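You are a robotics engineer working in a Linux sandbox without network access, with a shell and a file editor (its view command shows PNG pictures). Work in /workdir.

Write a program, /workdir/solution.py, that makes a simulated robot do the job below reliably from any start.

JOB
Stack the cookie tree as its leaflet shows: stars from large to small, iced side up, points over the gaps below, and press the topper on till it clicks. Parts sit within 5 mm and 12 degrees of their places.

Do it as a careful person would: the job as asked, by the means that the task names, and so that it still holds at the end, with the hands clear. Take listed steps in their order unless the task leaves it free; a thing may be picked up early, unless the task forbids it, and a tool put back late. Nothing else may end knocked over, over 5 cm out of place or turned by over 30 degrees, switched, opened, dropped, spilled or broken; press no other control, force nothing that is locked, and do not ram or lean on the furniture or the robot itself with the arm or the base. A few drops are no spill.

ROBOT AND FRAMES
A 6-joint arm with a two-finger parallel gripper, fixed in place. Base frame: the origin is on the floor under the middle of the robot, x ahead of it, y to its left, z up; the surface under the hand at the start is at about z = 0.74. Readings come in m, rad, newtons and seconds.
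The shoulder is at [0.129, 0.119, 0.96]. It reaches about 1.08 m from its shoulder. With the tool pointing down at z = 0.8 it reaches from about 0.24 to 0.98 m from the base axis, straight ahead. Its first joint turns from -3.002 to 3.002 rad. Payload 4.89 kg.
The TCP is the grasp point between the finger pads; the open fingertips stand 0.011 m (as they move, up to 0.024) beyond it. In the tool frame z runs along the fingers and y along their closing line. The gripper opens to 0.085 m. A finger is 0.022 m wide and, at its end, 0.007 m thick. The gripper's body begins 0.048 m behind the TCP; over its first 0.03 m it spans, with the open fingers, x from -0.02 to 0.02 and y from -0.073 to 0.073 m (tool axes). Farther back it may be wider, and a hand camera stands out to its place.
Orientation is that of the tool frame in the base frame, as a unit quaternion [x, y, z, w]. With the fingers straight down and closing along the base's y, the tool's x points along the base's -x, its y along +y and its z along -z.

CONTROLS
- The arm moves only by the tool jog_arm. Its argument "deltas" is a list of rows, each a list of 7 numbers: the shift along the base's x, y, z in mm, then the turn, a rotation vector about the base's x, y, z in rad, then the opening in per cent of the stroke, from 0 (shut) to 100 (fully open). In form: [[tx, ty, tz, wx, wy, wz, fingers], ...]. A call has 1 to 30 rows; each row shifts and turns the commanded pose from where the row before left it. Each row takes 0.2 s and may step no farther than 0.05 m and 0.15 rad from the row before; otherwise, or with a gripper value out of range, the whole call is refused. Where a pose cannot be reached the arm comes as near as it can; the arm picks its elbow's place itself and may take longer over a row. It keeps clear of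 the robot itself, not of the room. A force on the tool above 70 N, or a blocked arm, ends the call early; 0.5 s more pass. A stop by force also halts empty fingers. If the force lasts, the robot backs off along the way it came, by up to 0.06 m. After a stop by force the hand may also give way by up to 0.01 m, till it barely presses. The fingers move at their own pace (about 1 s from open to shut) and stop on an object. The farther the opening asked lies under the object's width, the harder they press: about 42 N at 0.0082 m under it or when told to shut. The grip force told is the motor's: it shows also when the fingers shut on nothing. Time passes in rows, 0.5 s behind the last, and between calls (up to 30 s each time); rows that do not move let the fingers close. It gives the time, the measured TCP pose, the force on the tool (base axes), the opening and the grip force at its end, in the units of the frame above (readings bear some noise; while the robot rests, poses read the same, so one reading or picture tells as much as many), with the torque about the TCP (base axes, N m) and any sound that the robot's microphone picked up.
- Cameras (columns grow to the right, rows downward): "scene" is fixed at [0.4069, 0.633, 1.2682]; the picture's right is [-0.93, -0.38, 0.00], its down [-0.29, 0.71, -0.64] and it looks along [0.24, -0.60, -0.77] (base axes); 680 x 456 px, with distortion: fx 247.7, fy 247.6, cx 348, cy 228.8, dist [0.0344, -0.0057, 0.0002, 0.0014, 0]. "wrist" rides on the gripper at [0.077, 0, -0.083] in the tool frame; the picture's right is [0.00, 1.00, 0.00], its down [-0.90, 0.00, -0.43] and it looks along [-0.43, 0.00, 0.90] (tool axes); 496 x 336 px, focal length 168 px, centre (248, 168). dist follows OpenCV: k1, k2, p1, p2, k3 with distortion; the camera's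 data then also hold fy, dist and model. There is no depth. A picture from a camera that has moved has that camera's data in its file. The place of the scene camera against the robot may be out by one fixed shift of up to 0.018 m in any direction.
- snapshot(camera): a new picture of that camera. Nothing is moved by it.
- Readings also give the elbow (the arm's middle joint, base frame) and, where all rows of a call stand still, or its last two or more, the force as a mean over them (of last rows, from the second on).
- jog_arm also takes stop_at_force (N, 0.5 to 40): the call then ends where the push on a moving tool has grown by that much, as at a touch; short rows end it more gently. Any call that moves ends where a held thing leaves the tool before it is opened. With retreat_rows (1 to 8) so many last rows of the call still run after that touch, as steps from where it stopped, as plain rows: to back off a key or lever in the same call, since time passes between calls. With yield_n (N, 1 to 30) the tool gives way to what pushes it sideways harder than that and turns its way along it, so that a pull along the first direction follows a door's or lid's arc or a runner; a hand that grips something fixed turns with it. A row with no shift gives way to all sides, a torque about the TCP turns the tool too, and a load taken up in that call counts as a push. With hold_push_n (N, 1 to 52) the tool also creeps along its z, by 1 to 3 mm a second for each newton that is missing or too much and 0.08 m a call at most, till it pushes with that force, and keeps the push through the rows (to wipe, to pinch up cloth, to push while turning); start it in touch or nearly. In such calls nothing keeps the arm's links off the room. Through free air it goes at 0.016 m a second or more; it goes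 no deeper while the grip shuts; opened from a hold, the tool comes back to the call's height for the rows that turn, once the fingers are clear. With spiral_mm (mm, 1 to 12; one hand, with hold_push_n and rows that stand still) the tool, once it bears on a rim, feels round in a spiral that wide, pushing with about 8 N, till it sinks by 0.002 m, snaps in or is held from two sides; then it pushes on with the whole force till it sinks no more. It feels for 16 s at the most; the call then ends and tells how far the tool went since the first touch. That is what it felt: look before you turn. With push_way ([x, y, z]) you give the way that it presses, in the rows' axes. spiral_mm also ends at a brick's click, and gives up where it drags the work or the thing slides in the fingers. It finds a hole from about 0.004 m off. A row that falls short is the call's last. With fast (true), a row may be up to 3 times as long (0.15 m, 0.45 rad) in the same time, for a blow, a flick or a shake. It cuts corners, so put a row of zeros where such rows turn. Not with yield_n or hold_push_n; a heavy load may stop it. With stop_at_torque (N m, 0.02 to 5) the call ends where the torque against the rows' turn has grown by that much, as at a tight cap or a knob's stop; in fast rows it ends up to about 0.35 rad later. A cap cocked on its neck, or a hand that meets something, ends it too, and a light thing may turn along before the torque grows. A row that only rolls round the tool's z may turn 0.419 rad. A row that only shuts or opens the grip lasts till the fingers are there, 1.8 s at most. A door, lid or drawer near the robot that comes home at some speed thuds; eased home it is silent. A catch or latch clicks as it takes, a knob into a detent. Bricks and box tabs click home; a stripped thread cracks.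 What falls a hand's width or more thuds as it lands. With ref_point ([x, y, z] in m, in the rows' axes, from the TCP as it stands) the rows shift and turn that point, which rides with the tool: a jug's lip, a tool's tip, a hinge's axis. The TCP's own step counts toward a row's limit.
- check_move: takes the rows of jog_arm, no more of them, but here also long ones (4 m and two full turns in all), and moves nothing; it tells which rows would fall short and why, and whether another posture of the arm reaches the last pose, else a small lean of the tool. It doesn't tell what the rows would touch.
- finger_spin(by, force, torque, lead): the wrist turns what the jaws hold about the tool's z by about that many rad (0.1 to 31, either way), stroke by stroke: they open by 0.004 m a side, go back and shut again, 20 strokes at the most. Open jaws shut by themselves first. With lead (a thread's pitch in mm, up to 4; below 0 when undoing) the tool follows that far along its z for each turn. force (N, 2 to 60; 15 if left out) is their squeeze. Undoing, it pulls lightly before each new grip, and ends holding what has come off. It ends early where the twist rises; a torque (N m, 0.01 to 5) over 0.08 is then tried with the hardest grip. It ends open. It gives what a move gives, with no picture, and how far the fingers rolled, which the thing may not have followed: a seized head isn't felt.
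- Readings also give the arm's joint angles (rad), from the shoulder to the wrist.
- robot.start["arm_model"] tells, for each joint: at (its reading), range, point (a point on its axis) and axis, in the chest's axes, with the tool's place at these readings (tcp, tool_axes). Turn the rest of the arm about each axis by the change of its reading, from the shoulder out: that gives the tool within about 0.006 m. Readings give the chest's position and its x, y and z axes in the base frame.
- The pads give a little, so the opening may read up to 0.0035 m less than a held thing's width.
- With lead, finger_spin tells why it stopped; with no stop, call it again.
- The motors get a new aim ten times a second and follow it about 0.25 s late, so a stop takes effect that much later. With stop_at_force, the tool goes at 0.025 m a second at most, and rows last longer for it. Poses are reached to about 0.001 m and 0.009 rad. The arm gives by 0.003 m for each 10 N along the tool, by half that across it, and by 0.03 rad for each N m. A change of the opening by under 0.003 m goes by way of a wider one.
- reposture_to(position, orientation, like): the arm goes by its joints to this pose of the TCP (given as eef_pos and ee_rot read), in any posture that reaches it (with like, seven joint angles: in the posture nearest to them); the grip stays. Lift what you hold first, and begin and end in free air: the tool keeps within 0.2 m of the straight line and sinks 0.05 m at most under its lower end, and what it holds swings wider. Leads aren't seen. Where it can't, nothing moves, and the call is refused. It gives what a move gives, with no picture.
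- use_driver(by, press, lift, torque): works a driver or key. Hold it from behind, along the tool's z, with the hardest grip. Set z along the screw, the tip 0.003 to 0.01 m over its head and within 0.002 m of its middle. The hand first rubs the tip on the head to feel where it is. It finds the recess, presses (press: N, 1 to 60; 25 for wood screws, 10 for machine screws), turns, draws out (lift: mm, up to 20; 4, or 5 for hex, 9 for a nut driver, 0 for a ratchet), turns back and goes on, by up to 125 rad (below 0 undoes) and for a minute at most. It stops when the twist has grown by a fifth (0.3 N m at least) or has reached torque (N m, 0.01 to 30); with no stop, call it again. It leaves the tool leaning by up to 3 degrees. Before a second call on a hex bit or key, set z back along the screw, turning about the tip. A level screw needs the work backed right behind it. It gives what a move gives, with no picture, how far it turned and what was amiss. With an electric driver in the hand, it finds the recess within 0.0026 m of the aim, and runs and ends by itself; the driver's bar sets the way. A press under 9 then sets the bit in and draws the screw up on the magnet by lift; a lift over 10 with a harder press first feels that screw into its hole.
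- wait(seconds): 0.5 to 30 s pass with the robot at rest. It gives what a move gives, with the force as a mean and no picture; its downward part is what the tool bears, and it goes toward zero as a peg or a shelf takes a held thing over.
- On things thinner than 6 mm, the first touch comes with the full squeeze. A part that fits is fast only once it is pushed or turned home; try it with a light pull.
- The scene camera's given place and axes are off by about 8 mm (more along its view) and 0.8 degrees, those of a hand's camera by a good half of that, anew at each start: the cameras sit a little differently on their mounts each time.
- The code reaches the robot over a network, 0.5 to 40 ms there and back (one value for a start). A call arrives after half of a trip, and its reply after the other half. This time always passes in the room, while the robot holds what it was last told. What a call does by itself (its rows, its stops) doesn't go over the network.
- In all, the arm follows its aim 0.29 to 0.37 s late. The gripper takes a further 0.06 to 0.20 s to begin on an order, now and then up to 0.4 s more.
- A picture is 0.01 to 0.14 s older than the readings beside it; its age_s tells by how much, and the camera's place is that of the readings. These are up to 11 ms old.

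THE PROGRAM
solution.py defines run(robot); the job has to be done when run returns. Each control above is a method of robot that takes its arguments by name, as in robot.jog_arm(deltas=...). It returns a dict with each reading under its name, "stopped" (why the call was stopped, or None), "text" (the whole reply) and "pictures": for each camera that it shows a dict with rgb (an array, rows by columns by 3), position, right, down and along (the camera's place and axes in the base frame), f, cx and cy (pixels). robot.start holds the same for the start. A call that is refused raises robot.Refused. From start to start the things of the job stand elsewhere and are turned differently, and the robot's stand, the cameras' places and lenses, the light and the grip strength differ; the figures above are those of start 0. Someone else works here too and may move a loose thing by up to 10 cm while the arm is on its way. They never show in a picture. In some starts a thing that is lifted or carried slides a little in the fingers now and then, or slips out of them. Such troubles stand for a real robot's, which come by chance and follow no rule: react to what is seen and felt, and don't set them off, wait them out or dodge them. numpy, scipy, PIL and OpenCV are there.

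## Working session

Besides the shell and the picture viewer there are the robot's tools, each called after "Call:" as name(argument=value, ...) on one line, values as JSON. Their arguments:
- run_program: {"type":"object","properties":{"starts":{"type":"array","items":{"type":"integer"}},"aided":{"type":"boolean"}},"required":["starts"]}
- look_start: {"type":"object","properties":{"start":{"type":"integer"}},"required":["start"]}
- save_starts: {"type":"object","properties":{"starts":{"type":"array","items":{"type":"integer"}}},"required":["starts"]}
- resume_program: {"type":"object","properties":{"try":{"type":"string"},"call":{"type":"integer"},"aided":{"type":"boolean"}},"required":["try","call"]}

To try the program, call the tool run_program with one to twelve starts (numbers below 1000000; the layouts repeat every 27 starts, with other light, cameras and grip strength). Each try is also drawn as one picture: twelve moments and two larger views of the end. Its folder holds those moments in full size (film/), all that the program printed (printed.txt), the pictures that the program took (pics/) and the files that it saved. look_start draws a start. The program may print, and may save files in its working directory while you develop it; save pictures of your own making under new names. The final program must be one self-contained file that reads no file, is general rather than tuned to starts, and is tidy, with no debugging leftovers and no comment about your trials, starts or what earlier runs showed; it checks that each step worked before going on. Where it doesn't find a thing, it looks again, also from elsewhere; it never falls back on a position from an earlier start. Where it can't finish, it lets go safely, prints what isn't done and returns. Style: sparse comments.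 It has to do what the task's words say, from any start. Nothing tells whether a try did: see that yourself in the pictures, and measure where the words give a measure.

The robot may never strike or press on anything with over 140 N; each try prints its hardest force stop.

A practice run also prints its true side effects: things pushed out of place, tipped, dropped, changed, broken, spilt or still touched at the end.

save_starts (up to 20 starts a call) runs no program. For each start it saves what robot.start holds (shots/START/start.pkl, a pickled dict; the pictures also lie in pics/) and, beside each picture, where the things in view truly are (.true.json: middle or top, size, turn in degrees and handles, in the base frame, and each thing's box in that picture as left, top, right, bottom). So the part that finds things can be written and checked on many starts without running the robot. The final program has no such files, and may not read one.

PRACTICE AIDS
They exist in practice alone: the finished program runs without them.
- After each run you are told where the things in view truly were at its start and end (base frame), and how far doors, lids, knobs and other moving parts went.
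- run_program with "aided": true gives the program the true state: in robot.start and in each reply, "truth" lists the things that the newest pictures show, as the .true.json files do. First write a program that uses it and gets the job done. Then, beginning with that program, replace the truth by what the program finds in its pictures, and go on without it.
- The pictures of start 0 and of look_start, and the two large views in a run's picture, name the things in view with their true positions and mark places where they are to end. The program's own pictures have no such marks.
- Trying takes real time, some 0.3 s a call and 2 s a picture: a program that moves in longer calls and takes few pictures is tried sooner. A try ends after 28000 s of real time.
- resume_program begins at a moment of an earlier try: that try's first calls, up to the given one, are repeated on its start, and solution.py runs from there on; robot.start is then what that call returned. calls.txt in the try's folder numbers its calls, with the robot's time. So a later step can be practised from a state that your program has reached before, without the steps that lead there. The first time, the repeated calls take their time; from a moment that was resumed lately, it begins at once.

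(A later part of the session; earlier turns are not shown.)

```bash
cd /workdir && cat src/d_view.py src/e_fit.py src/f_find.py
```

```text
# ---------------------------------------------------------------- pictures

MOUNT = pose((0.077, 0, -0.083), spin("ZX", [90, -25.5]))


def sample(image, pixels):
    flat = pixels.reshape(-1, 2)
    padded = np.vstack([flat, np.zeros((-len(flat) % 1024, 2))]).astype(np.float32)
    values = cv2.remap(image, padded.reshape(-1, 1024, 2), None, cv2.INTER_LINEAR)
    return values.reshape(-1, *image.shape[2:])[:len(flat)].reshape(pixels.shape[:-1] + image.shape[2:])


def warmth(rgb):
    return (rgb[..., 0] - rgb[..., 2]) / (rgb.sum(-1) + 0.1)


class Eye:
    """What all pictures share: the colour balance and the camera's seat on its mount."""

    def __init__(self, picture, tool):
        self.offset = (tool @ MOUNT)[:3, 3] - picture["position"]
        rgb = picture["rgb"].reshape(-1, 3) / 255.0
        rgb = rgb[(rgb.min(1) > 0.2) & (rgb.max(1) < 0.9)]
        self.gain = 1 / np.median(rgb / rgb.mean(1, keepdims=True), axis=0)
        self.seat = np.eye(4)


class View:
    def __init__(self, eye, picture, opening, load=None):
        self.eye, self.load = eye, load
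        axes = np.c_[picture["right"], picture["down"], picture["along"]]
        self.told = pose(picture["position"] + eye.offset, Rotation.from_matrix(axes).as_matrix())
        self.focal, self.centre = picture["f"], np.array([picture["cx"], picture["cy"]]) - 0.5
        self.rgb = (picture["rgb"] * eye.gain / 255).astype(np.float32)
        self.clear = np.ones(self.rgb.shape[:2], np.float32)
        for box in hand_boxes(opening)[:7]:
            self.hide(carry(self.told @ inverse(MOUNT), corners(box)))
        self.clear[:2] = self.clear[-2:] = self.clear[:, :2] = self.clear[:, -2:] = 0

    @property
    def camera(self):
        return self.told @ self.eye.seat

    def project(self, points):
        local = (points - self.camera[:3, 3]) @ self.camera[:3, :3]
        return self.focal * local[..., :2] / np.maximum(local[..., 2:], 0.004) + self.centre

    def hide(self, points):
        hull = cv2.convexHull(np.rint(self.project(points)).astype(np.int32))
        cv2.fillConvexPoly(self.clear, hull, 0)
        cv2.polylines(self.clear, [hull], True, 0, 7)

    def without(self, things):
        """This view with what these things and the held part cover left out."""
        view = copy.copy(self)
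        view.clear = self.clear.copy()
        for thing in filter(None, [self.load, *things]):
            view.hide(carry(thing.frame, thing.shape.points))
        return view

    def sharpness(self, points):
        """Pixels per millimetre on a level surface at these points; 0 where they don't show."""
        sight = self.camera[:3, 3] - points
        distance = np.linalg.norm(sight, axis=-1)
        shown = (sample(self.clear, self.project(points)) > 0.99) & (sight @ self.camera[:3, 2] < 0)
        return shown * np.sqrt(np.maximum(sight[..., 2], 0) / distance) * self.focal / distance / 1000


def chart(views, height, area=GRID[..., 0] > 0):
    """A map of the table at this height, from the sharpest views with the least glare."""
    left, top, width, depth = cv2.boundingRect(cv2.dilate(area.astype(np.uint8), np.ones((41, 41))))
    window = np.s_[top:top + depth, left:left + width]
    points = np.dstack([GRID, np.broadcast_to(height, area.shape)])[window].astype(np.float32)
    total, (weights, sharpest) = np.zeros((*area.shape, 3)), np.zeros((2, *area.shape))
    for view in views:
        rgb, sharpness = sample(view.rgb, view.project(points)), view.sharpness(points)
        glare = cv2.blur(rgb.min(2), (25, 25))
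        weight = (sharpness / np.maximum(glare, 0.45)) ** 6
        weight *= cv2.erode(cv2.blur((sharpness > 0).astype(np.float32), (9, 9)), disc(0.006))
        total[window] += weight[..., None] * rgb
        weights[window] += weight
        sharpest[window] = np.maximum(sharpest[window], sharpness * (weight > 0))
    return (total / (weights[..., None] + 1e-20)).astype(np.float32), sharpest


def best_views(views, point, count):
    rated = sorted(((view.sharpness(point[None])[0], k) for k, view in enumerate(views)), reverse=True)
    return [views[k] for sharpness, k in rated[:count] if sharpness > 0.4 * rated[0][0]]


# ---------------------------------------------------------------- fitting shapes to pictures

EDGE_KINDS = ["warm", "icing", "hole", "any"]
FREE = np.array([0.02, 0.02, 0.02, 0.5, 0.5, 0.5])
LOOSE = np.array([0.01, 0.01, 0.004, 0.2, 0.2, 0.3])
ON_ROD = np.array([0.001, 0.001, 0.004, 0.03, 0.03, 0.3])
SINKING = np.array([0.0002, 0.0002, 0.004, 0.01, 0.01, 0.005])
FLAT = np.array([0.02, 0.02, 1e-5, 1e-4, 1e-4, 0.5])


def outward(pixels):
    step = np.roll(pixels, -1, axis=0) - pixels
    sense = np.sign((pixels[:, 0] * step[:, 1] - pixels[:, 1] * step[:, 0]).sum())
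    return sense * unit(step[:, ::-1] * [1, -1]), np.linalg.norm(step, axis=1)


def edges_of(thing, view):
    """Points (in the thing's frame) where edges should show, their normals and kinds."""
    loops, hulls = [], []
    for piece, kind in thing.shape.pieces:
        pixels = view.project(carry(thing.frame, piece))
        order = cv2.convexHull(pixels.astype(np.float32), returnPoints=False)[:, 0]
        loops.append((piece[order], pixels[order], kind))
    eye_level = (inverse(thing.frame) @ view.camera)[2, 3]
    loops += [(loop, view.project(carry(thing.frame, loop)), kind)
              for loop, kind in thing.shape.lines if eye_level > loop[0, 2] + 0.01]
    found = []
    for number, (loop, pixels, kind) in enumerate(loops):
        normals, lengths = outward(pixels)
        is_hull = number < len(thing.shape.pieces)
        if is_hull:
            hulls.append((normals, (normals * pixels).sum(1)))
        ends = np.cumsum(lengths)
        spacing = max(2.0, ends[-1] / 250)
        along = np.arange(spacing / 2, ends[-1], spacing)
        side = np.searchsorted(ends, along)
        share = ((ends[side] - along) / lengths[side])[:, None]
        points = share * loop[side] + (1 - share) * loop[(side + 1) % len(loop)]
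        found.append(np.c_[points, normals[side], np.tile([EDGE_KINDS.index(kind), is_hull], (len(side), 1))])
    found = np.vstack(found)
    pixels = view.project(carry(thing.frame, found[:, :3]))
    shown = sample(view.clear, pixels) > 0.99
    for normals, limits in hulls:
        shown &= (found[:, 6] == 0) | (((pixels + 1.5 * found[:, 3:5]) @ normals.T > limits).any(1))
    return found[shown, :3], found[shown, 3:5], found[shown, 5].astype(int)


def seek(view, pixels, normals, kinds, reach):
    """How far along its normal each edge really lies, and how plain it is."""
    pitch = max(0.5, reach / 8)
    steps = pitch * np.arange(-round(reach / pitch) - 3, round(reach / pitch) + 4)
    rgb = sample(view.rgb, pixels[:, None] + steps[:, None] * normals[:, None])
    light, warm, pale = rgb.mean(2), warmth(rgb), rgb[..., 2]
    local = light[:, 3:-1] + light[:, 1:-3] + 0.2
    responses = np.stack([
        (warm[:, 1:-3] - warm[:, 3:-1]) / 0.08,
        (pale[:, 2:-2] - np.maximum(pale[:, :-4], pale[:, 4:])) / local / 0.04,
        (light[:, 3:-1] - light[:, 1:-3]) / local / 0.1,
        np.linalg.norm(rgb[:, 3:-1] - rgb[:, 1:-3], axis=2) / local / 0.12])
    rows, steps = np.arange(len(pixels)), steps[2:-2]
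    response = responses[kinds, rows]
    before, here, after = response[:, :-2], response[:, 1:-1], response[:, 2:]
    merit = np.sqrt(np.maximum(here, 0)) * np.exp(-0.5 * (steps[1:-1] / reach) ** 2)
    merit *= (here >= before) & (here >= after)
    best = merit.argmax(1)
    before, here, after = before[rows, best], here[rows, best], after[rows, best]
    peak = np.clip(0.5 * (before - after) / np.minimum(before - 2 * here + after, -1e-6), -0.5, 0.5)
    return steps[1:-1][best] + pitch * peak, np.clip(here, 0, 1) * (merit[rows, best] > 0)


def equations(thing, views, reach):
    """Normal equations for a twist of the thing and of the camera's seat, and the match per view."""
    matrix, vector, matches = np.zeros((12, 12)), np.zeros(12), []
    for view in views:
        points, normals, kinds = edges_of(thing, view)
        if len(points) < 8:
            continue
        relative = inverse(view.camera) @ thing.frame
        local = carry(relative, points)
        scale = view.focal / 1000 / max(np.median(local[:, 2]), 0.03)
        span = max(1.5, reach * scale)
        miss, plain = seek(view, view.project(carry(thing.frame, points)), normals, kinds, span)
        slope = np.c_[normals, -(normals * local[:, :2]).sum(1) / local[:, 2]] * view.focal / local[:, 2:]
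        own = slope @ relative[:3, :3]
        rows = np.c_[own, np.cross(points, own), -slope, -np.cross(local, slope)]
        weight = plain / (1 + (miss / (0.35 * span)) ** 2) ** 1.5
        matrix += rows.T @ (rows * weight[:, None])
        vector += rows.T @ (miss * weight)
        matches.append((len(points), (plain * np.exp(-(miss / max(0.8, 0.6 * scale)) ** 2)).mean()))
    return matrix, vector, np.reshape(matches, (-1, 2))


def difference(a, b):
    step = inverse(a) @ b
    return np.r_[step[:3, 3], Rotation.from_matrix(step[:3, :3]).as_rotvec()]


def fit(thing, views, slack=FREE, reaches=(4, 3, 2, 2, 1, 1), pivot=np.eye(4)):
    """The thing moved to where the views show it, and the share of its edges found there.

    Slack tells how freely it moves along and about the pivot's axes. Each round looks for
    the edges within its reach, in millimetres.
    """
    axes = pivot[:3, :3]
    basis = np.block([[axes, np.cross(pivot[:3, 3], axes.T).T], [np.zeros((3, 3)), axes]])
    moved = Thing(thing.shape, thing.frame)
    for reach in reaches:
        matrix, vector, matches = equations(moved, views, reach)
        pull = difference(moved.frame @ pivot, thing.frame @ pivot) / slack ** 2
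        step = np.linalg.solve(basis.T @ matrix[:6, :6] @ basis + np.diag(slack ** -2.0), vector[:6] @ basis + pull)
        moved.frame = moved.frame @ pivot @ twist(step) @ inverse(pivot)
    return moved, (matches[:, 0] @ matches[:, 1]) / max(matches[:, 0].sum(), 1)


def calibrate(eye, sightings, reaches=(2, 2, 1, 1)):
    """Find the camera's seat from (thing, views, slack); the things are moved along."""
    firsts = [thing.frame for thing, _, _ in sightings]
    spread = np.array([0.004] * 3 + [0.008] * 3)
    for reach in reaches:
        matrix, vector = np.diag(spread ** -2.0), difference(eye.seat, np.eye(4)) / spread ** 2
        parts = []
        for (thing, views, slack), first in zip(sightings, firsts):
            full, right, _ = equations(thing, views, reach)
            own = np.linalg.inv(full[:6, :6] + np.diag(slack ** -2.0))
            pull = right[:6] + difference(thing.frame, first) / slack ** 2
            matrix += full[6:, 6:] - full[6:, :6] @ own @ full[:6, 6:]
            vector += right[6:] - full[6:, :6] @ own @ pull
            parts.append((own @ pull, own @ full[:6, 6:]))
        step = np.linalg.solve(matrix, vector)
        eye.seat = eye.seat @ twist(step)
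        for (thing, _, _), (alone, coupling) in zip(sightings, parts):
            thing.frame = thing.frame @ twist(alone - coupling @ step)


# ---------------------------------------------------------------- finding things

YELLOW = 0.63


def peaks(score, least, spacing, most):
    score = score.copy()
    for _ in range(most):
        cell = np.unravel_index(score.argmax(), score.shape)
        if score[cell] < least:
            break
        yield cell
        cv2.circle(score, (int(cell[1]), int(cell[0])), int(spacing / CELL), float("-inf"), -1)


def band_mean(image, inner, outer):
    reach = int(outer / CELL) + 1
    radius = np.hypot(*np.ogrid[-reach:reach + 1, -reach:reach + 1]) * CELL
    kernel = np.clip(np.minimum(radius - inner, outer - radius) / CELL + 0.5, 0, 1)
    return cv2.filter2D(image.astype(np.float32), -1, kernel / kernel.sum())


def hue(rgb):
    """Among warm colours: 0 for red, 1 for yellow."""
    return (rgb[..., 1] - rgb[..., 2]) / np.maximum(rgb[..., 0] - rgb[..., 2], 0.01)


def opened(mask, kernel):
    return cv2.morphologyEx(mask.astype(np.uint8), cv2.MORPH_OPEN, kernel)


def find_stand(views, shape):
    """The stand is a green disc with a rod."""
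    rgb, sharpest = chart(views, TABLE + BASE_THICK)
    green = (rgb[..., 1] - np.maximum(rgb[..., 0], rgb[..., 2] - 0.01)) / (rgb.sum(2) + 0.1)
    green = np.clip(green / 0.012, 0, 1) * (sharpest > 0.15)
    score = band_mean(green, 0, BASE_RADIUS) - 0.5 * band_mean(green, BASE_RADIUS + 0.01, BASE_RADIUS + 0.03)
    fits = [fit(Thing(shape, pose((*GRID[cell], TABLE))), views, FLAT, (16, 12, 8, 6, 4, 3, 2))
            for cell in peaks(score, 0.3, 0.1, 3)]
    stand, match = max(fits, key=lambda pair: pair[1], default=(None, 0))
    return stand if match > 0.2 else None


def find_surface(views):
    """Height map of the table with its blue boards."""
    rgb, sharpest = chart(views, TABLE + BOARD_THICK)
    blue = (warmth(rgb) < -0.1) & (sharpest > 0.15)
    if blue.any():
        blue &= rgb[..., 2] - rgb[..., 0] > 0.5 * np.median((rgb[..., 2] - rgb[..., 0])[blue])
    surface = np.full(blue.shape, TABLE, np.float32)
    for contour in cv2.findContours(opened(blue, disc(0.012)), cv2.RETR_EXTERNAL, cv2.CHAIN_APPROX_NONE)[0]:
        if cv2.contourArea(contour) * CELL ** 2 > 0.02:
            box = cv2.boxPoints(cv2.minAreaRect(contour))
            paint(surface, GRID[0, 0] + CELL * box[:, ::-1], TABLE + BOARD_THICK)
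    return surface


def find_leaflet(views, stand):
    """Height map of the leaflet, which leans back from a long pale edge behind the stand."""
    rgb, sharpest = chart(views, TABLE)
    light = np.log(rgb.min(2) + 0.02)
    ahead, aside = (GRID - stand.frame[:2, 3]).transpose(2, 0, 1)
    plain = cv2.erode(((np.abs(warmth(rgb)) < 0.1) & (sharpest > 0.1)).astype(np.uint8), disc(0.006))
    step = np.clip(np.roll(light, -2, axis=0) - np.roll(light, 2, axis=0), -0.1, 0.25) * plain
    behind_stand = (ahead > 0.09) & (ahead < 0.48) & (np.abs(aside) < 0.2)
    half = int(LEAFLET_WIDTH / 2 / CELL)
    edges = []
    for rise in range(-16, 17):
        kernel = cv2.line(np.zeros((33, 2 * half + 1), np.float32), (0, 16 - rise), (2 * half, 16 + rise), 1)
        score = cv2.filter2D(step, -1, kernel / kernel.sum()) * behind_stand
        edges += [(score[cell], rise / half, *GRID[cell]) for cell in peaks(score, 0.06, 0.1, 1)]
    if not edges:
        return np.full(light.shape, TABLE, np.float32)
    _, slope, x, y = max(edges)
    depth = GRID[..., 0] - x - slope * (GRID[..., 1] - y)
    inside = (depth > -0.003) & (np.abs(GRID[..., 1] - y) < LEAFLET_WIDTH / 2 + 0.015)
    return (TABLE + inside * np.clip(1.5 * depth, 0.008, 0.28)).astype(np.float32)


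def leanings(frame, height, angle):
    """The frame raised a little and tipped about its middle in six directions."""
    middle = pose(height / 2 * UP)
    tips = [twist(np.r_[0.002 * UP, np.radians(angle) * level(heading)]) for heading in range(0, 360, 60)]
    return [frame @ middle @ tip @ inverse(middle) for tip in tips]


def best_fit(guesses, views, keep=3):
    """Try all guesses briefly, and the best of them in full."""
    rough = sorted((fit(guess, views, LOOSE, (7, 5, 3)) for guess in guesses), key=lambda pair: -pair[1])
    return max((fit(thing, views, LOOSE) for thing, _ in rough[:keep]), key=lambda pair: pair[1])


def best_size(star, match, views):
    """Go through the next sizes for as long as they match better."""
    first = STARS.index(star.shape)
    for shapes in (STARS[first + 1:], STARS[:first][::-1]):
        for shape in shapes:
            other, other_match = fit(Thing(shape, star.frame), views, LOOSE)
            if other_match <= match:
                break
            star, match = other, other_match
    return star, match


def star_template(shape, yaw):
    mask = np.zeros((4 * 71, 4 * 71), np.uint8)
    for piece, _ in shape.pieces:
        cells = 4 * (piece @ spin("z", yaw).T)[:, 1::-1] / CELL + 141.5
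        cv2.fillConvexPoly(mask, cv2.convexHull(np.rint(cells).astype(np.int32)), 1)
    inside = cv2.resize(mask.astype(np.float32), (71, 71), interpolation=cv2.INTER_AREA)
    around = cv2.dilate(inside, disc(0.012)) - cv2.dilate(inside, disc(0.002))
    return inside / inside.sum() - around / around.sum()


STAR_TEMPLATES = [[(yaw, star_template(shape, yaw)) for yaw in range(0, 60, 6)] for shape in STARS]


def star_guesses(rgb, surface, cell):
    brown = np.clip(warmth(rgb) / 0.05 - 1, 0, 1).astype(np.float32)
    patch = cv2.getRectSubPix(brown, (101, 101), (float(cell[1]), float(cell[0])))
    rated = []
    for shape, templates in zip(STARS, STAR_TEMPLATES):
        scores = np.array([cv2.matchTemplate(patch, template, cv2.TM_CCORR) for _, template in templates])
        turn, row, column = np.unravel_index(scores.argmax(), scores.shape)
        spot = GRID[cell] + CELL * np.array([row - 15, column - 15])
        frame = pose((*spot, surface[cell_of(spot)]), spin("z", templates[turn][0]))
        rated.append((scores.max(), Thing(shape, frame)))
    return [thing for score, thing in sorted(rated, key=lambda pair: -pair[0])[:2] if score > 0.4]


def topper_guesses(spot):
    upright = [pose(spot, spin("z", yaw)) for yaw in range(0, 180, 30)]
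    lying = [pose(spot + SOCKET_RADIUS * UP, spin("ZYZ", [yaw, 95, roll])) @ pose(-0.019 * UP)
             for yaw in range(0, 360, 30) for roll in (0, 60, 120)]
    return [Thing(TOPPER, frame) for frame in upright + lying]


def settle_on(guesses, views):
    """The best fit near these guesses, also leaning as on the edge of a board."""
    thing, match = best_fit(guesses, views)
    if match < (0.75 if thing.shape is RING else 0.6) and thing.shape is not TOPPER:
        leaning = [Thing(guess.shape, frame) for guess in guesses for frame in
                   leanings(guess.frame, guess.shape.height, 30 if guess.shape is RING else 9)]
        thing, match = best_fit([thing] + leaning, views)
    return best_size(thing, match, views) if thing.shape in STARS else (thing, match)


def colours_at(thing, points, views):
    """The colour of each of these points of a thing, as a median over the views that show it."""
    pixels = [view.project(carry(thing.frame, points)) for view in views]
    rgb = np.array([sample(view.rgb, where) for view, where in zip(views, pixels)])
    hidden = np.array([sample(view.clear, where) < 0.99 for view, where in zip(views, pixels)])
    median = np.ma.median(np.ma.array(rgb, mask=hidden[..., None].repeat(3, 2)), axis=0)
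    return median.filled(0)[~hidden.all(0)]


def is_real(thing, match, views):
    """Whether a fitted shape has enough of its edges, and the right colour all over."""
    shape = thing.shape
    if not views or match < {"star": 0.25, "ring": 0.42, "topper": 0.33}[shape.kind]:
        return False
    if shape is RING:
        rim = colours_at(thing, circle(0.0085, RING_THICK, 12), views)
        around = colours_at(thing, circle(0.02, 0, 12), views)
        hole = colours_at(thing, circle(0.0015, RING_THICK - 0.002, 4), views)
        if min(len(rim), len(around), len(hole)) < 3:
            return False
        darker = min(np.median(around.min(1)), hole.mean())
        return np.mean((np.abs(warmth(rim)) < 0.07) & (rim.mean(1) > max(0.5, 1.12 * darker))) > 0.7
    inner = np.vstack([0.55 * piece + 0.45 * piece.mean(0) for piece, _ in shape.pieces])
    rgb = colours_at(thing, inner if shape is TOPPER else circle(0.009, STAR_THICK), views)
    if len(rgb) < 10 or np.mean(warmth(rgb) > 0.07) < 0.85:
        return False
    return (np.median(hue(rgb)) > YELLOW) == (shape is TOPPER)


def find_parts(views, surface, area, known):
    """Stars, rings and the topper in this area of the table, other than the known things."""
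    smooth = cv2.GaussianBlur(surface, (0, 0), 4)
    rgb, sharpest = chart(views, smooth + STAR_THICK, area)
    area = (area & (sharpest > 0.25)).astype(np.uint8)
    found = []

    def cover(thing):
        paint(area, carry(thing.frame, thing.shape.points), 0)

    def consider(guesses):
        nearest = best_views(views, guesses[0].middle, 4) if guesses else []
        if nearest:
            thing, match = settle_on(guesses, nearest)
            if is_real(thing, match, nearest) and all(
                    np.linalg.norm(thing.middle - other.middle) > 0.015 for other in known + found):
                found.append(thing)
                cover(thing)

    for thing in known:
        cover(thing)
    warm, yellow = warmth(rgb) > 0.1, hue(rgb) > YELLOW
    for cell in peaks(band_mean(warm * ~yellow * area, 0.005, 0.015), 0.5, 0.02, 40):
        if area[cell]:
            consider(star_guesses(rgb, smooth, cell))
    pale = rgb.min(2)
    rim = band_mean(pale, 0.006, 0.011)
    score = (2 * rim - band_mean(pale, -1, 0.004) - band_mean(pale, 0.014, 0.019)) / (rim + 0.1)
    white = (np.abs(band_mean(warmth(rgb), 0.006, 0.011)) < 0.08) & (rim > 0.35)
    for cell in peaks(score * area * white, 0.15, 0.018, 16):
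        consider([Thing(RING, pose((*GRID[cell], smooth[cell])))])
    if not any(thing.shape is TOPPER for thing in known):
        blobs = cv2.morphologyEx((yellow & (warmth(rgb) > 0.06)).astype(np.uint8), cv2.MORPH_CLOSE, disc(0.004))
        count, labels, sizes, _ = cv2.connectedComponentsWithStats(blobs)
        for k in range(1, count):
            blob = (labels == k) & warm & (area > 0)
            if blob.sum() * CELL ** 2 > 0.0002 and sizes[k, 2:4].max() * CELL < 0.1:
                spot = GRID[blob].mean(0)
                consider(topper_guesses(np.append(spot, smooth[cell_of(spot)])))
    return found
```

```bash
cd /workdir && cat src/g_plan.py src/x_log.py
```

```text
# ---------------------------------------------------------------- grips

class Grip:
    """A tool pose in a part's frame; a firm grip holds the part well enough to mount it."""

    def __init__(self, contact, heading, tilt, width, cost, firm=True):
        axes = aim(heading, tilt)
        side = np.copysign(1, tilt)
        overlap = np.interp(abs(tilt), [0, 20, 30], [PAD, 0.005, 0.003])
        edge = np.array([side * PAD, 0, fingertip(width - 0.003)])
        self.tool = pose(contact - side * overlap * level(heading) - axes @ edge, axes)
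        self.width, self.cost, self.firm = width, cost + abs(tilt - 22) / 40, firm
        self.style = (tilt, width, contact[2])


HOVER = 0.045
TILTS = (0, 20, 27, 34, 43)
LIFTS = ((0.001, 0), (0.003, 1), (0.005, 2.5))


def ring_grips():
    return [Grip(low * UP, heading, tilt, 2 * RING_RADIUS, cost)
            for heading in range(0, 360, 15) for tilt in TILTS for low, cost in LIFTS]


def star_grips(radius):
    """On two points: opposite ones, or nearer together where the star is too wide for that."""
    grips = []
    for half, extra in ((90, 0), (60, 0.4), (30, 0.7)):
        back, side, _ = spin("z", half) @ [radius, STAR_TIP * (half < 90), 0]
        for heading, tilt, (low, cost) in itertools.product(range(half, half + 360, 60), TILTS, LIFTS):
            if 2 * side < STROKE - 0.008:
                grips.append(Grip(low * UP - back * level(heading), heading, tilt, 2 * side, cost + extra))
    return grips


def topper_grips():
    """On the faces of its plate, or round the socket to stand it up or bring it nearer."""
    faces = [Grip((SOCKET_HEIGHT + 0.002) * UP, heading, tilt, PLATE_THICK, abs(tilt) / 12)
             for heading in (90, 270) for tilt in (0, 12, -12, 25)]
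    sockets = [Grip(0.001 * UP, heading, tilt, 2 * SOCKET_RADIUS, 2, False)
               for heading in range(0, 360, 15) for tilt in (40, 52, -52, -60)
               if abs(tilt) > 50 or abs(wrap(heading, 180)) > 50]
    return faces + sockets


GRIPS = {RING: ring_grips(), TOPPER: topper_grips(), **{star: star_grips(star.radius) for star in STARS}}


def awkwardness(tools):
    """How far tool poses are from facing away from the robot."""
    return np.array([abs(tool_angles(tool)[0] - bearing(tool[:3, 3])) / 70 for tool in tools])


def other_side(tool):
    """A heading for a second view, turned from this tool's towards the easy side."""
    heading = tool_angles(tool)[0]
    return heading - np.copysign(48, heading - bearing(tool[:3, 3]))


Pick = namedtuple("Pick", "cost part grip tool opening direct")


def pick_options(space, part, failed):
    """Each Pick that the hand can make, best first; those like the failed tool poses come last."""
    picks = []
    grips = GRIPS[part.shape]
    for width in {grip.width for grip in grips}:
        left = [grip for grip in grips if grip.width == width]
        for room, margin, cost in ((0.014, 0.004, 0), (0.007, 0.002, 1.5)):
            opening = min(width + room, STROKE)
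            tools = np.array([part.frame @ grip.tool for grip in left]).reshape(-1, 4, 4)
            free = tools[:, 2, 2] < -0.45
            for rise, span in ((0, opening), (0, width - 0.003), (0.015, opening)):
                free[free] = space.free(pose(rise * UP) @ tools[free], span, margin=margin)
            free[free] = space.free(pose(HOVER * UP) @ tools[free], opening, margin=0.004, gap=0.002)
            for grip, tool in zip(itertools.compress(left, free), tools[free]):
                repeats = sum(apart(tool, other) < 0.02 and np.linalg.norm(tool - other) < 0.6 for other in failed)
                total = cost + grip.cost + awkwardness([tool])[0] + 1.5 * repeats
                picks.append(Pick(total, part, grip, tool, opening, False))
            left = list(itertools.compress(left, ~free))
    return sorted(picks, key=lambda pick: pick.cost)


def mount_pose(space, seats, grip):
    """The seat, of those given, at which this grip best slides the part down the rod."""
    tools = np.array([seat @ grip.tool for seat in seats])
    drop = space.rod[-1, 2] + HOVER - seats[0][2, 3]
    for k in np.argsort(awkwardness(tools)):
        way = np.array([shifted(tools[k], rise * UP) for rise in np.linspace(0, drop, 12)])
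        if all(space.free(way, gap, threaded=True).all() for gap in (grip.width - 0.003, grip.width + 0.012)):
            return seats[k]
    return None


import pickle, time, traceback
LOG=[]; PICS=[]
_run=run
class Spy:
    def __init__(s,r): s.r=r; s.start=r.start; s.Refused=r.Refused; s.n=0; s.t=0; s.truth=None
    def jog_arm(s,**k):
        o=s.r.jog_arm(**k); s.n+=1; s.t=o['time_s']; s.last=o
        known=('time_s','eef_pos','ee_rot','contact_force','mean force','ft_torque','width','finger_force','joint angles','elbow','joints allow','chest')
        extra=[l.replace('the force on the tool changed by as much as was asked','touch').split('; the commanded')[0] for l in o['text'].split('\n') if not l.startswith(known)]
        LOG.append((s.n,k,{a:b for a,b in o.items() if a!='pictures'}))
        if extra or o['stopped']: print('   [%d] %s F%s w%.4f z%.4f'%(s.n,extra,o['contact_force'],o['width'],o['eef_pos'][2]))
        return o
    def snapshot(s,**k):
        o=s.r.snapshot(**k); s.n+=1; s.truth=o.get('truth')
        p=dict(o['pictures'][k['camera']]); p['rgb']=cv2.imencode('.png',p['rgb'])[1]
        PICS.append(dict(n=s.n,pic=p,truth=s.truth,reply={a:b for a,b in getattr(s,'last',s.start).items() if a not in('pictures','truth','arm_model')},stage=list(STAGE),
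            seat=B[0].eye.seat,held=B[0].held and (name_of(B[0].held.shape),B[0].held.frame),stand=B[0].stand and B[0].stand.frame,level=len(B[0].tree)))
        return o
    def __getattr__(s,a): return getattr(s.r,a)
STAGE=[]; B=[]; SPY=[]
def desc(t): return '%s(%.3f,%.3f,%.4f l%.0f)'%(name_of(t.shape).replace(' mm star','s').replace('ring','r'),*t.frame[:3,3],lean_of(t.frame))
def hook(cls,name,after=None,before=None):
    f=getattr(cls,name)
    def g(self,*a,**k):
        STAGE.append(name)
        try:
            if before: before(self,*a,**k)
            r=f(self,*a,**k)
            if after: after(self,r,*a,**k)
            return r
        finally: STAGE.pop()
    setattr(cls,name,g)
OUT=[]
def print(*a): OUT.append(' '.join(map(str,a)))
def P(*a): print('[%d %.0fs]'%(SPY[0].n,SPY[0].t),*a)
_init=Bench.__init__
def init(self,robot): B.append(self); _init(self,robot)
Bench.__init__=init
hook(Bench,'survey',lambda s,r,*a:P('survey',len(s.parts),' '.join(desc(t) for t in s.parts),'seat',(difference(np.eye(4),s.eye.seat)*1000).round(1)))
FIRST={}
def keep(s,r,*a):
    if not FIRST: FIRST.update(parts=[(name_of(t.shape),t.frame.copy()) for t in s.parts],stand=s.stand.frame.copy(),ground=s.ground.copy(),surface=s.surface.copy(),area=s.area.copy(),leaflet=s.leaflet.copy(),tool=s.arm.tool.copy())
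hook(Bench,'survey',keep)
hook(Builder,'fetch',lambda s,r,sh:P('  fetched',r,'style','%d %.0f %.0f'%(s.grip.style[0],s.grip.style[1]*1000,s.grip.style[2]*1000),'ang',tool_angles(s.arm.tool).round(),'w %.4f'%s.arm.width,'off',((s.held.frame-inverse(s.grip.tool))[:3,3]*1000).round(1)))
hook(Builder,'take',None,lambda s,p:P('  take',desc(p.part)))
hook(Builder,'add',None,lambda s,sh:P('ADD',len(s.tree),name_of(sh)))
hook(Builder,'set_aside',lambda s,r:P('  aside',desc(s.parts[-1])))
hook(Builder,'mount')
hook(Builder,'check_load',lambda s,r,v:P('  load q%.2f'%r,'sunk %.1f'%(1000*(v.load.frame-s.arm.tool@s.held.frame)[2,3])))
hook(Builder,'let_go',None,lambda s:P('  let go at',desc(Thing(s.held.shape,s.arm.tool@s.held.frame)),'F',s.arm.reply['contact_force'],'ang',tool_angles(s.arm.tool).round()))
hook(Builder,'inspect',lambda s,r,sh:P('  inspect',r and (desc(r),'q%.2f'%s.match,'dyaw %.1f'%wrap(yaw_of(r.frame)-yaw_of(s.seats(sh)[0]),60),'dz %.1f'%(1000*(r.frame[2,3]-s.seats(sh)[0][2,3])))))
hook(Bench,'confirm_stand',lambda s,r,v:P('  stand',r,s.stand.frame[:2,3].round(4)))
_fit=fit
def run(robot):
    spy=Spy(robot); SPY.append(spy)
    try: _run(spy)
    except Exception: print(traceback.format_exc())
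    P('END',len(B[0].tree),'cpu %.0f'%time.process_time())
    pickle.dump(dict(first=FIRST,log=LOG,pics=PICS,eye=(B[0].eye.gain,B[0].eye.offset,B[0].eye.seat),ground=B[0].ground,surface=B[0].surface),open('D.pkl','wb'))
    open('log.txt','w').write('\n'.join(OUT)+'\n')
    __import__('builtins').print('\n'.join([l[:200] for l in OUT if l.startswith(('Try','Not','Trace'))][-8:]+OUT[-1:]))
```

```bash
cd /workdir && cat src/h_job.py
```

```text
# ---------------------------------------------------------------- the table

class Bench:
    """Keeps track of what is where, by looking with the wrist camera."""

    def __init__(self, robot):
        self.robot, self.arm = robot, Arm(robot)
        self.eye = Eye(robot.start["pictures"]["wrist"], self.arm.tool)
        self.surface = np.full(GRID.shape[:2], TABLE, np.float32)
        self.ground = self.surface + 0.05
        self.leaflet = self.area = self.stand = self.held = None
        self.parts, self.tree, self.sightings = [], [], []

    def space(self, apart_from=None):
        return Space(self.ground, [part for part in self.parts + self.tree if part is not apart_from], self.stand)

    def go(self, *goals, opening=None):
        """Go to the first of these poses to which there is a free way."""
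        arm, space = self.arm, self.space()
        opening = arm.opening if opening is None else opening
        if opening < arm.opening:
            arm.grip(opening)
        arm.target = pose(arm.tool[:3, 3], arm.target[:3, :3])
        for goal in goals:
            way = space.route(arm.target, goal, arm.width, self.held)
            if way:
                arm.follow(way + [goal])
                if opening > arm.opening:
                    arm.grip(opening)
                return
        raise NoWay("there is no free way for the hand")

    def look(self):
        picture = self.robot.snapshot(camera="wrist")["pictures"]["wrist"]
        load = self.held and Thing(self.held.shape, self.arm.tool @ self.held.frame)
        return View(self.eye, picture, self.arm.width, load)

    def look_at(self, point, heading, tilt):
        """A picture from about this side with the fingertips over the point, in a list."""
        changes = itertools.product(range(-60, 61, 20), (-15, 0, 15, 30), (0, 0.03, 0.06, 0.1), (0, 0.04, 0.1))
        changes = sorted(changes, key=lambda c: abs(c[0]) + abs(c[1]) + 700 * c[2] + 900 * c[3])
        goals = np.array([pose(point - back * level(heading + turn) + rise * UP, aim(heading + turn, tilt + lean))
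                          for turn, lean, back, rise in changes])
        free = self.space().free(goals, self.arm.width if self.held else STROKE, self.held, 0.006, 0.006)
        try:
            self.go(*goals[free][:4], opening=None if self.held else STROKE)
        except NoWay:
            return []
        return [self.look()]

    def uncovered(self, views):
        return [view.without([self.stand, *self.tree[1::2]]) for view in views]

    def move_stand(self, frame):
        shift = frame[:3, 3] - (self.stand.frame[:3, 3] if self.stand else 0)
        self.stand = Thing(STAND, pose(frame[:3, 3]))
        for part in self.tree:
            part.frame = shifted(part.frame, shift)

    def find_stand(self):
        for x, y, heading in ((0.55, 0.15, 0), (0.5, -0.15, 0), (0.45, 0.4, 0), (0.7, 0.15, 30)):
            self.go(pose((x, y, 1.1), aim(heading, 0)), opening=None if self.held else STROKE)
            stand = find_stand([self.look().without([])], self.bare_stand())
            if stand:
                return self.move_stand(stand.frame)
        raise GiveUp("the stand was not found")

    def bare_stand(self):
        return stand_shape(sum(part.shape.height for part in self.tree))

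    def confirm_stand(self, views):
        """Refine the stand's place from views of the rod; tells if it is still there."""
        clear = [view.without(self.tree[1::2]) for view in views]
        stand, match = fit(Thing(self.bare_stand(), self.stand.frame), clear, FLAT)
        if match > 0.22:
            self.move_stand(stand.frame)
        return match > 0.22

    def calibrate_on_stand(self, views):
        top = self.stand.frame[:3, 3] + (ROD_TOP + 0.04) * UP
        for turn, tilt in ((-60, 25), (0, 35), (0, 0), (60, 20)):
            views += self.look_at(top - 0.02 * level(bearing(top) + turn), bearing(top) + turn, tilt)
        calibrate(self.eye, [(self.stand, views, FLAT)], (10, 8, 6, 4, 3, 2, 2, 1))
        edges, matches = equations(self.stand, views, 1)[2].T
        if matches[edges > 100].min(initial=1) < 0.2:
            self.eye.seat = np.eye(4)
            raise Setback("the stand was moved")

    def survey(self, shift=(0, 0)):
        """Look over the whole table and list the loose parts anew."""
        views = []
        for ahead, aside, heading in ((-0.15, 0.36, 0), (0.11, 0.32, 35), (0.1, 0.08, 0), (0.11, -0.3, -30),
                                      (-0.15, -0.38, -20), (-0.17, -0.14, 0), (-0.17, 0.12, 0)):
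            views += self.look_at(self.stand.frame[:3, 3] + [ahead + shift[0], aside + shift[1], 0.25], heading, 0)
        if not self.sightings:
            self.calibrate_on_stand(views)
            self.map_table(self.uncovered(views))
        clear = self.uncovered(views)
        off_rod = np.linalg.norm(GRID - self.stand.frame[:2, 3], axis=2) > 0.02
        self.parts = find_parts(clear, self.surface, self.area & off_rod, [])
        if not self.sightings:
            self.sightings = [(copy.copy(self.stand), views, FLAT)]
            self.sightings += [(copy.copy(part), best_views(clear, part.middle, 6), FREE) for part in self.parts]
            calibrate(self.eye, self.sightings)
            self.move_stand(self.sightings[0][0].frame)
        self.mark_clutter(clear)

    def map_table(self, views):
        self.surface = find_surface(views)
        self.leaflet = find_leaflet(views, self.stand)
        ahead, aside = (GRID - self.stand.frame[:2, 3]).transpose(2, 0, 1)
        self.area = (self.leaflet <= TABLE) & (GRID[..., 0] > 0.26) & (ahead < 0.45) & (np.abs(aside) < 0.62)

    def mark_clutter(self, views):
        """Whatever else is coloured counts as an obstacle, and so do the outskirts of the table."""
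        rgb, _ = chart(views, TABLE + 0.006, self.area)
        known = Space(self.surface, self.parts, self.stand).under(GRID, 0.016) > TABLE
        clutter = opened((np.abs(warmth(rgb)) > 0.13) & self.area & ~known, np.ones((2, 2), np.uint8))
        outskirts = np.clip(1.2 * (np.abs(GRID[..., 1] - self.stand.frame[1, 3]) - 0.58), 0, 0.25)
        layers = [self.surface, self.leaflet, TABLE + 0.018 * clutter, TABLE + outskirts]
        self.ground = np.max(layers, axis=0).astype(np.float32)

    def confirm(self, part, views):
        """Refine a part from close by and look for newcomers around it; tells if it is still there."""
        clear = self.uncovered(views)
        seen, match = settle_on([part], clear)
        there = is_real(seen, match - 0.07, clear)
        if there:
            if len(views) > 1 and len(self.sightings) < 24 and match > 0.55:
                self.sightings.append((seen, clear, FREE))
                calibrate(self.eye, self.sightings, (1, 1))
            part.shape, part.frame = seen.shape, seen.frame
        else:
            self.parts.remove(part)
        near = np.linalg.norm(GRID - part.middle[:2], axis=2) < (0.11 if there else 0.2)
        for new in find_parts(clear, self.surface, self.area & near, self.parts + self.tree):
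            self.parts = [old for old in self.parts if old.shape is RING or old.shape is not new.shape or old is part]
            self.parts.append(new)
        return there


# ---------------------------------------------------------------- the job

ORDER = [shape for star in STARS for shape in (RING, star)] + [TOPPER]


def name_of(shape):
    return f"{2000 * shape.radius:.0f} mm star" if shape in STARS else shape.kind


class Builder(Bench):
    def __init__(self, robot):
        super().__init__(robot)
        self.grip = self.way_out = None
        self.failed_picks = []
        self.lost = True

    def seats(self, shape):
        """The frames in which the next part may sit on the tree."""
        height = BASE_THICK + sum(part.shape.height for part in self.tree)
        if shape is RING:
            yaws = range(0, 360, 15)
        elif shape is TOPPER:
            yaws = (0, 180)
        else:
            yaws = 90 + 30 * STARS.index(shape) + np.arange(0, 360, 60)
        return [pose(self.stand.frame[:3, 3] + height * UP, spin("z", yaw)) for yaw in yaws]

    def plan(self, part):
        """The best Pick for a part; a direct one can take it onto the rod."""
        space, seats, mounts = self.space(part), self.seats(part.shape), {}
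        picks = pick_options(space, part, self.failed_picks)
        for pick in picks:
            key = pick.grip if part.shape is TOPPER else pick.grip.style
            if pick.grip.firm and key not in mounts:
                mounts[key] = mount_pose(space, seats, pick.grip) is not None
            if pick.grip.firm and mounts[key]:
                return pick._replace(direct=True)
        return picks[0]._replace(cost=picks[0].cost + 10) if picks else None

    def choose(self, shape):
        for shift in (None, (0, 0), (-0.06, 0.06), (0.04, -0.08)):
            if shift:
                self.survey(shift)
            picks = [pick for part in self.parts if part.shape is shape and (pick := self.plan(part))]
            if picks:
                return min(picks, key=lambda pick: pick.cost)
        raise GiveUp(f"no {name_of(shape)} was found within reach")

    def fetch(self, shape):
        """Pick up a part of this shape; tells if the grip will do for the rod."""
        pick = self.choose(shape)
        part = pick.part
        views = self.look_at(part.middle + (0.05 + shape.height / 2) * UP, other_side(pick.tool), 15)
        try:
            for _ in range(4):
                hover = shifted(pick.tool, HOVER * UP)
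                roomy = self.space().free(hover, STROKE, None, 0.004, 0.002)[0]
                self.go(hover, opening=STROKE if roomy else pick.opening)
                views.append(self.look())
                if not self.confirm(part, views[-3:]) or part.shape is not shape:
                    raise Setback(f"the {name_of(shape)} is not where it was")
                better = self.plan(part)
                if better is None:
                    raise Setback(f"there is no room to grip the {name_of(shape)}")
                step, pick = difference(pick.tool, better.tool), better
                if np.linalg.norm(step[:3]) < 0.008 and np.linalg.norm(step[3:]) < 0.3:
                    break
            self.go(shifted(pick.tool, HOVER * UP), opening=pick.opening)
            self.take(pick)
        except Setback:
            self.failed_picks.append(pick.tool)
            raise
        self.parts.remove(part)
        self.back_out()
        return pick.direct

    def take(self, pick):
        """Go straight down and close the fingers on the part."""
        arm, grip, shape = self.arm, pick.grip, pick.part.shape
        self.way_out = arm.target
        stopped = arm.lower(arm.target[2, 3] - pick.tool[2, 3] - 0.004, 0.01, 6)
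        if not stopped:
            arm.settle(shifted(pick.tool, 0.004 * UP))
            stopped = arm.lower(0.004, 0.002, 6)
        if stopped and arm.tool[2, 3] > pick.tool[2, 3] + 0.002:
            raise Setback("the fingers met something on the way down")
        arm.grip(grip.width - 0.009)
        if not -0.0045 < arm.width - grip.width < 0.003:
            arm.grip(max(arm.width + 0.005, pick.opening))
            raise Setback(f"the fingers missed the {name_of(shape)}")
        self.held, self.grip = Thing(shape, inverse(grip.tool)), grip
        self.held.frame[[0, 2], 3] = (inverse(arm.tool) @ pick.part.frame)[[0, 2], 3]

    def back_out(self):
        if self.way_out is not None:
            self.arm.follow([self.way_out], 0.02)
            self.way_out = None

    def let_go(self):
        self.arm.grip(self.grip.width + 0.012)
        self.held = None

    def put_down(self, height):
        """Lower the held part till it stands at this height or on something, and let go."""
        for short, step, force in ((0.006, 0.005, 6), (0, 0.002, 4)):
            to_go = (self.arm.tool @ self.held.frame)[2, 3] - height - short
            if to_go > 0 and self.arm.lower(to_go, step, force):
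                break
        self.let_go()

    def set_aside(self):
        """Put the held part down upright where the hand has room on all sides."""
        space, shape = self.space(), self.held.shape
        even = cv2.erode(self.surface, disc(shape.radius + 0.012)) == self.surface
        empty = space.under(GRID, shape.radius + 0.05) == self.surface
        usable = even & empty & self.area & (np.linalg.norm(GRID - self.stand.frame[:2, 3], axis=2) > 0.18)
        reach = np.linalg.norm(GRID - SHOULDER[:2], axis=2)
        cost = (np.linalg.norm(GRID - self.arm.tool[:2, 3], axis=2) + 2 * np.abs(reach - 0.58)
                + 0.2 * (self.surface == TABLE))
        for cell in peaks(np.where(usable, -cost, -9), -5, 0.04, 30):
            frames = np.array([pose((*GRID[cell], self.surface[cell]), spin("z", yaw)) for yaw in range(0, 360, 15)])
            tools = frames @ inverse(self.held.frame)
            free = space.free(pose(0.002 * UP) @ tools, self.grip.width + 0.012, margin=0.006)
            free &= space.free(pose(HOVER * UP) @ tools, self.arm.width, self.held, 0.01, 0.005)
            if free.any():
                best = np.where(free, awkwardness(tools), 9).argmin()
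                self.go(shifted(tools[best], HOVER * UP))
                self.way_out = self.arm.target
                self.put_down(frames[best][2, 3])
                self.parts.append(Thing(shape, frames[best]))
                return self.back_out()
        raise GiveUp(f"there is no free spot for the {name_of(shape)}")

    def check_load(self, view):
        """A part may sink in the fingers and still go on the rod; any other slide needs a new grip."""
        guesses = [Thing(view.load.shape, shifted(view.load.frame, -sunk * UP)) for sunk in (0, 0.004, 0.008)]
        seen, match = max((fit(guess, [view], SINKING) for guess in guesses), key=lambda pair: pair[1])
        self.held.frame = inverse(self.arm.tool) @ shifted(view.load.frame, (seen.frame - view.load.frame)[2, 3] * UP)
        return match

    def mount(self):
        """Carry the held part over the rod and down to its seat."""
        arm, shape = self.arm, self.held.shape
        seat = mount_pose(self.space(), self.seats(shape), self.grip)
        if seat is None:
            raise Setback("there is no room for the hand at the tree")

        def tool_at(height):
            return pose(self.stand.frame[:3, 3] + height * UP, seat[:3, :3]) @ inverse(self.held.frame)

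        above = tool_at(ROD_TOP + 0.025)
        over_rod = self.stand.frame[:3, 3] + (ROD_TOP + 0.05 + shape.height / 2) * UP
        views = self.look_at(over_rod, other_side(above), 20)
        self.go(above)
        views.append(self.look())
        self.check_load(views[-1])
        if not self.confirm_stand(views):
            self.lost = True
            raise Setback("the stand is not where it was")
        self.way_out = tool_at(ROD_TOP + 0.025)
        arm.follow([tool_at(ROD_TOP + 0.006)], 0.01)
        arm.settle(tool_at(ROD_TOP + 0.006))
        if shape is TOPPER:
            self.press(seat[2, 3])
        elif arm.lower(0.014, 0.001, 3):
            raise Setback(f"the {name_of(shape)} did not go onto the rod")
        else:
            self.put_down(seat[2, 3])
        self.way_out = shifted(arm.target, 0.02 * UP - 0.04 * arm.target[:3, 2])
        self.back_out()

    def press(self, height):
        arm = self.arm
        arm.clicked = False
        for force in (3, 6, 10, 15, 20, 28, 36):
            to_go = (arm.tool @ self.held.frame)[2, 3] - height
            arm.send(line(arm.target, shifted(arm.target, -(to_go + 0.008) * UP), 0.001), stop_at_force=force)
            if arm.clicked:
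                break
        self.let_go()

    def inspect(self, shape):
        """The next part as it sits on the rod, or None."""
        seat = self.seats(shape)[0]
        views = [self.look()]
        yaws = [0] if shape is RING else [0, -20, 20]
        fits = [fit(Thing(shape, seat @ pose(rotation=spin("z", yaw))), views, ON_ROD) for yaw in yaws]
        part, self.match = max(fits, key=lambda pair: pair[1])
        return part

    def add(self, shape):
        if self.fetch(shape):
            self.mount()
            self.inspect(shape)
            self.tree.append(Thing(shape, self.seats(shape)[0]))
            self.failed_picks = []

    def take_stock(self):
        """Get to a known state with empty fingers, whatever happened before."""
        if self.held:
            self.arm.grip(self.arm.opening)
            if self.arm.width < self.grip.width - 0.006:
                self.held, self.lost = None, True
        self.back_out()
        if self.lost:
            self.find_stand()
            self.survey()
            self.lost = False
        if self.held:
            self.set_aside()

    def build(self):
        tries = 0
        while len(self.tree) < len(ORDER):
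            shape, done = ORDER[len(self.tree)], len(self.tree)
            if tries == 10:
                raise GiveUp(f"the {name_of(shape)} could not be put on")
            try:
                self.take_stock()
                self.add(shape)
            except Setback as why:
                print(f"Trying again: {why}")
            tries = 0 if len(self.tree) > done else tries + 1
        self.arm.move_by(0.06 * UP)


def run(robot):
    builder = Builder(robot)
    try:
        builder.build()
    except GiveUp as why:
        print(f"Not done: {why}.")
```

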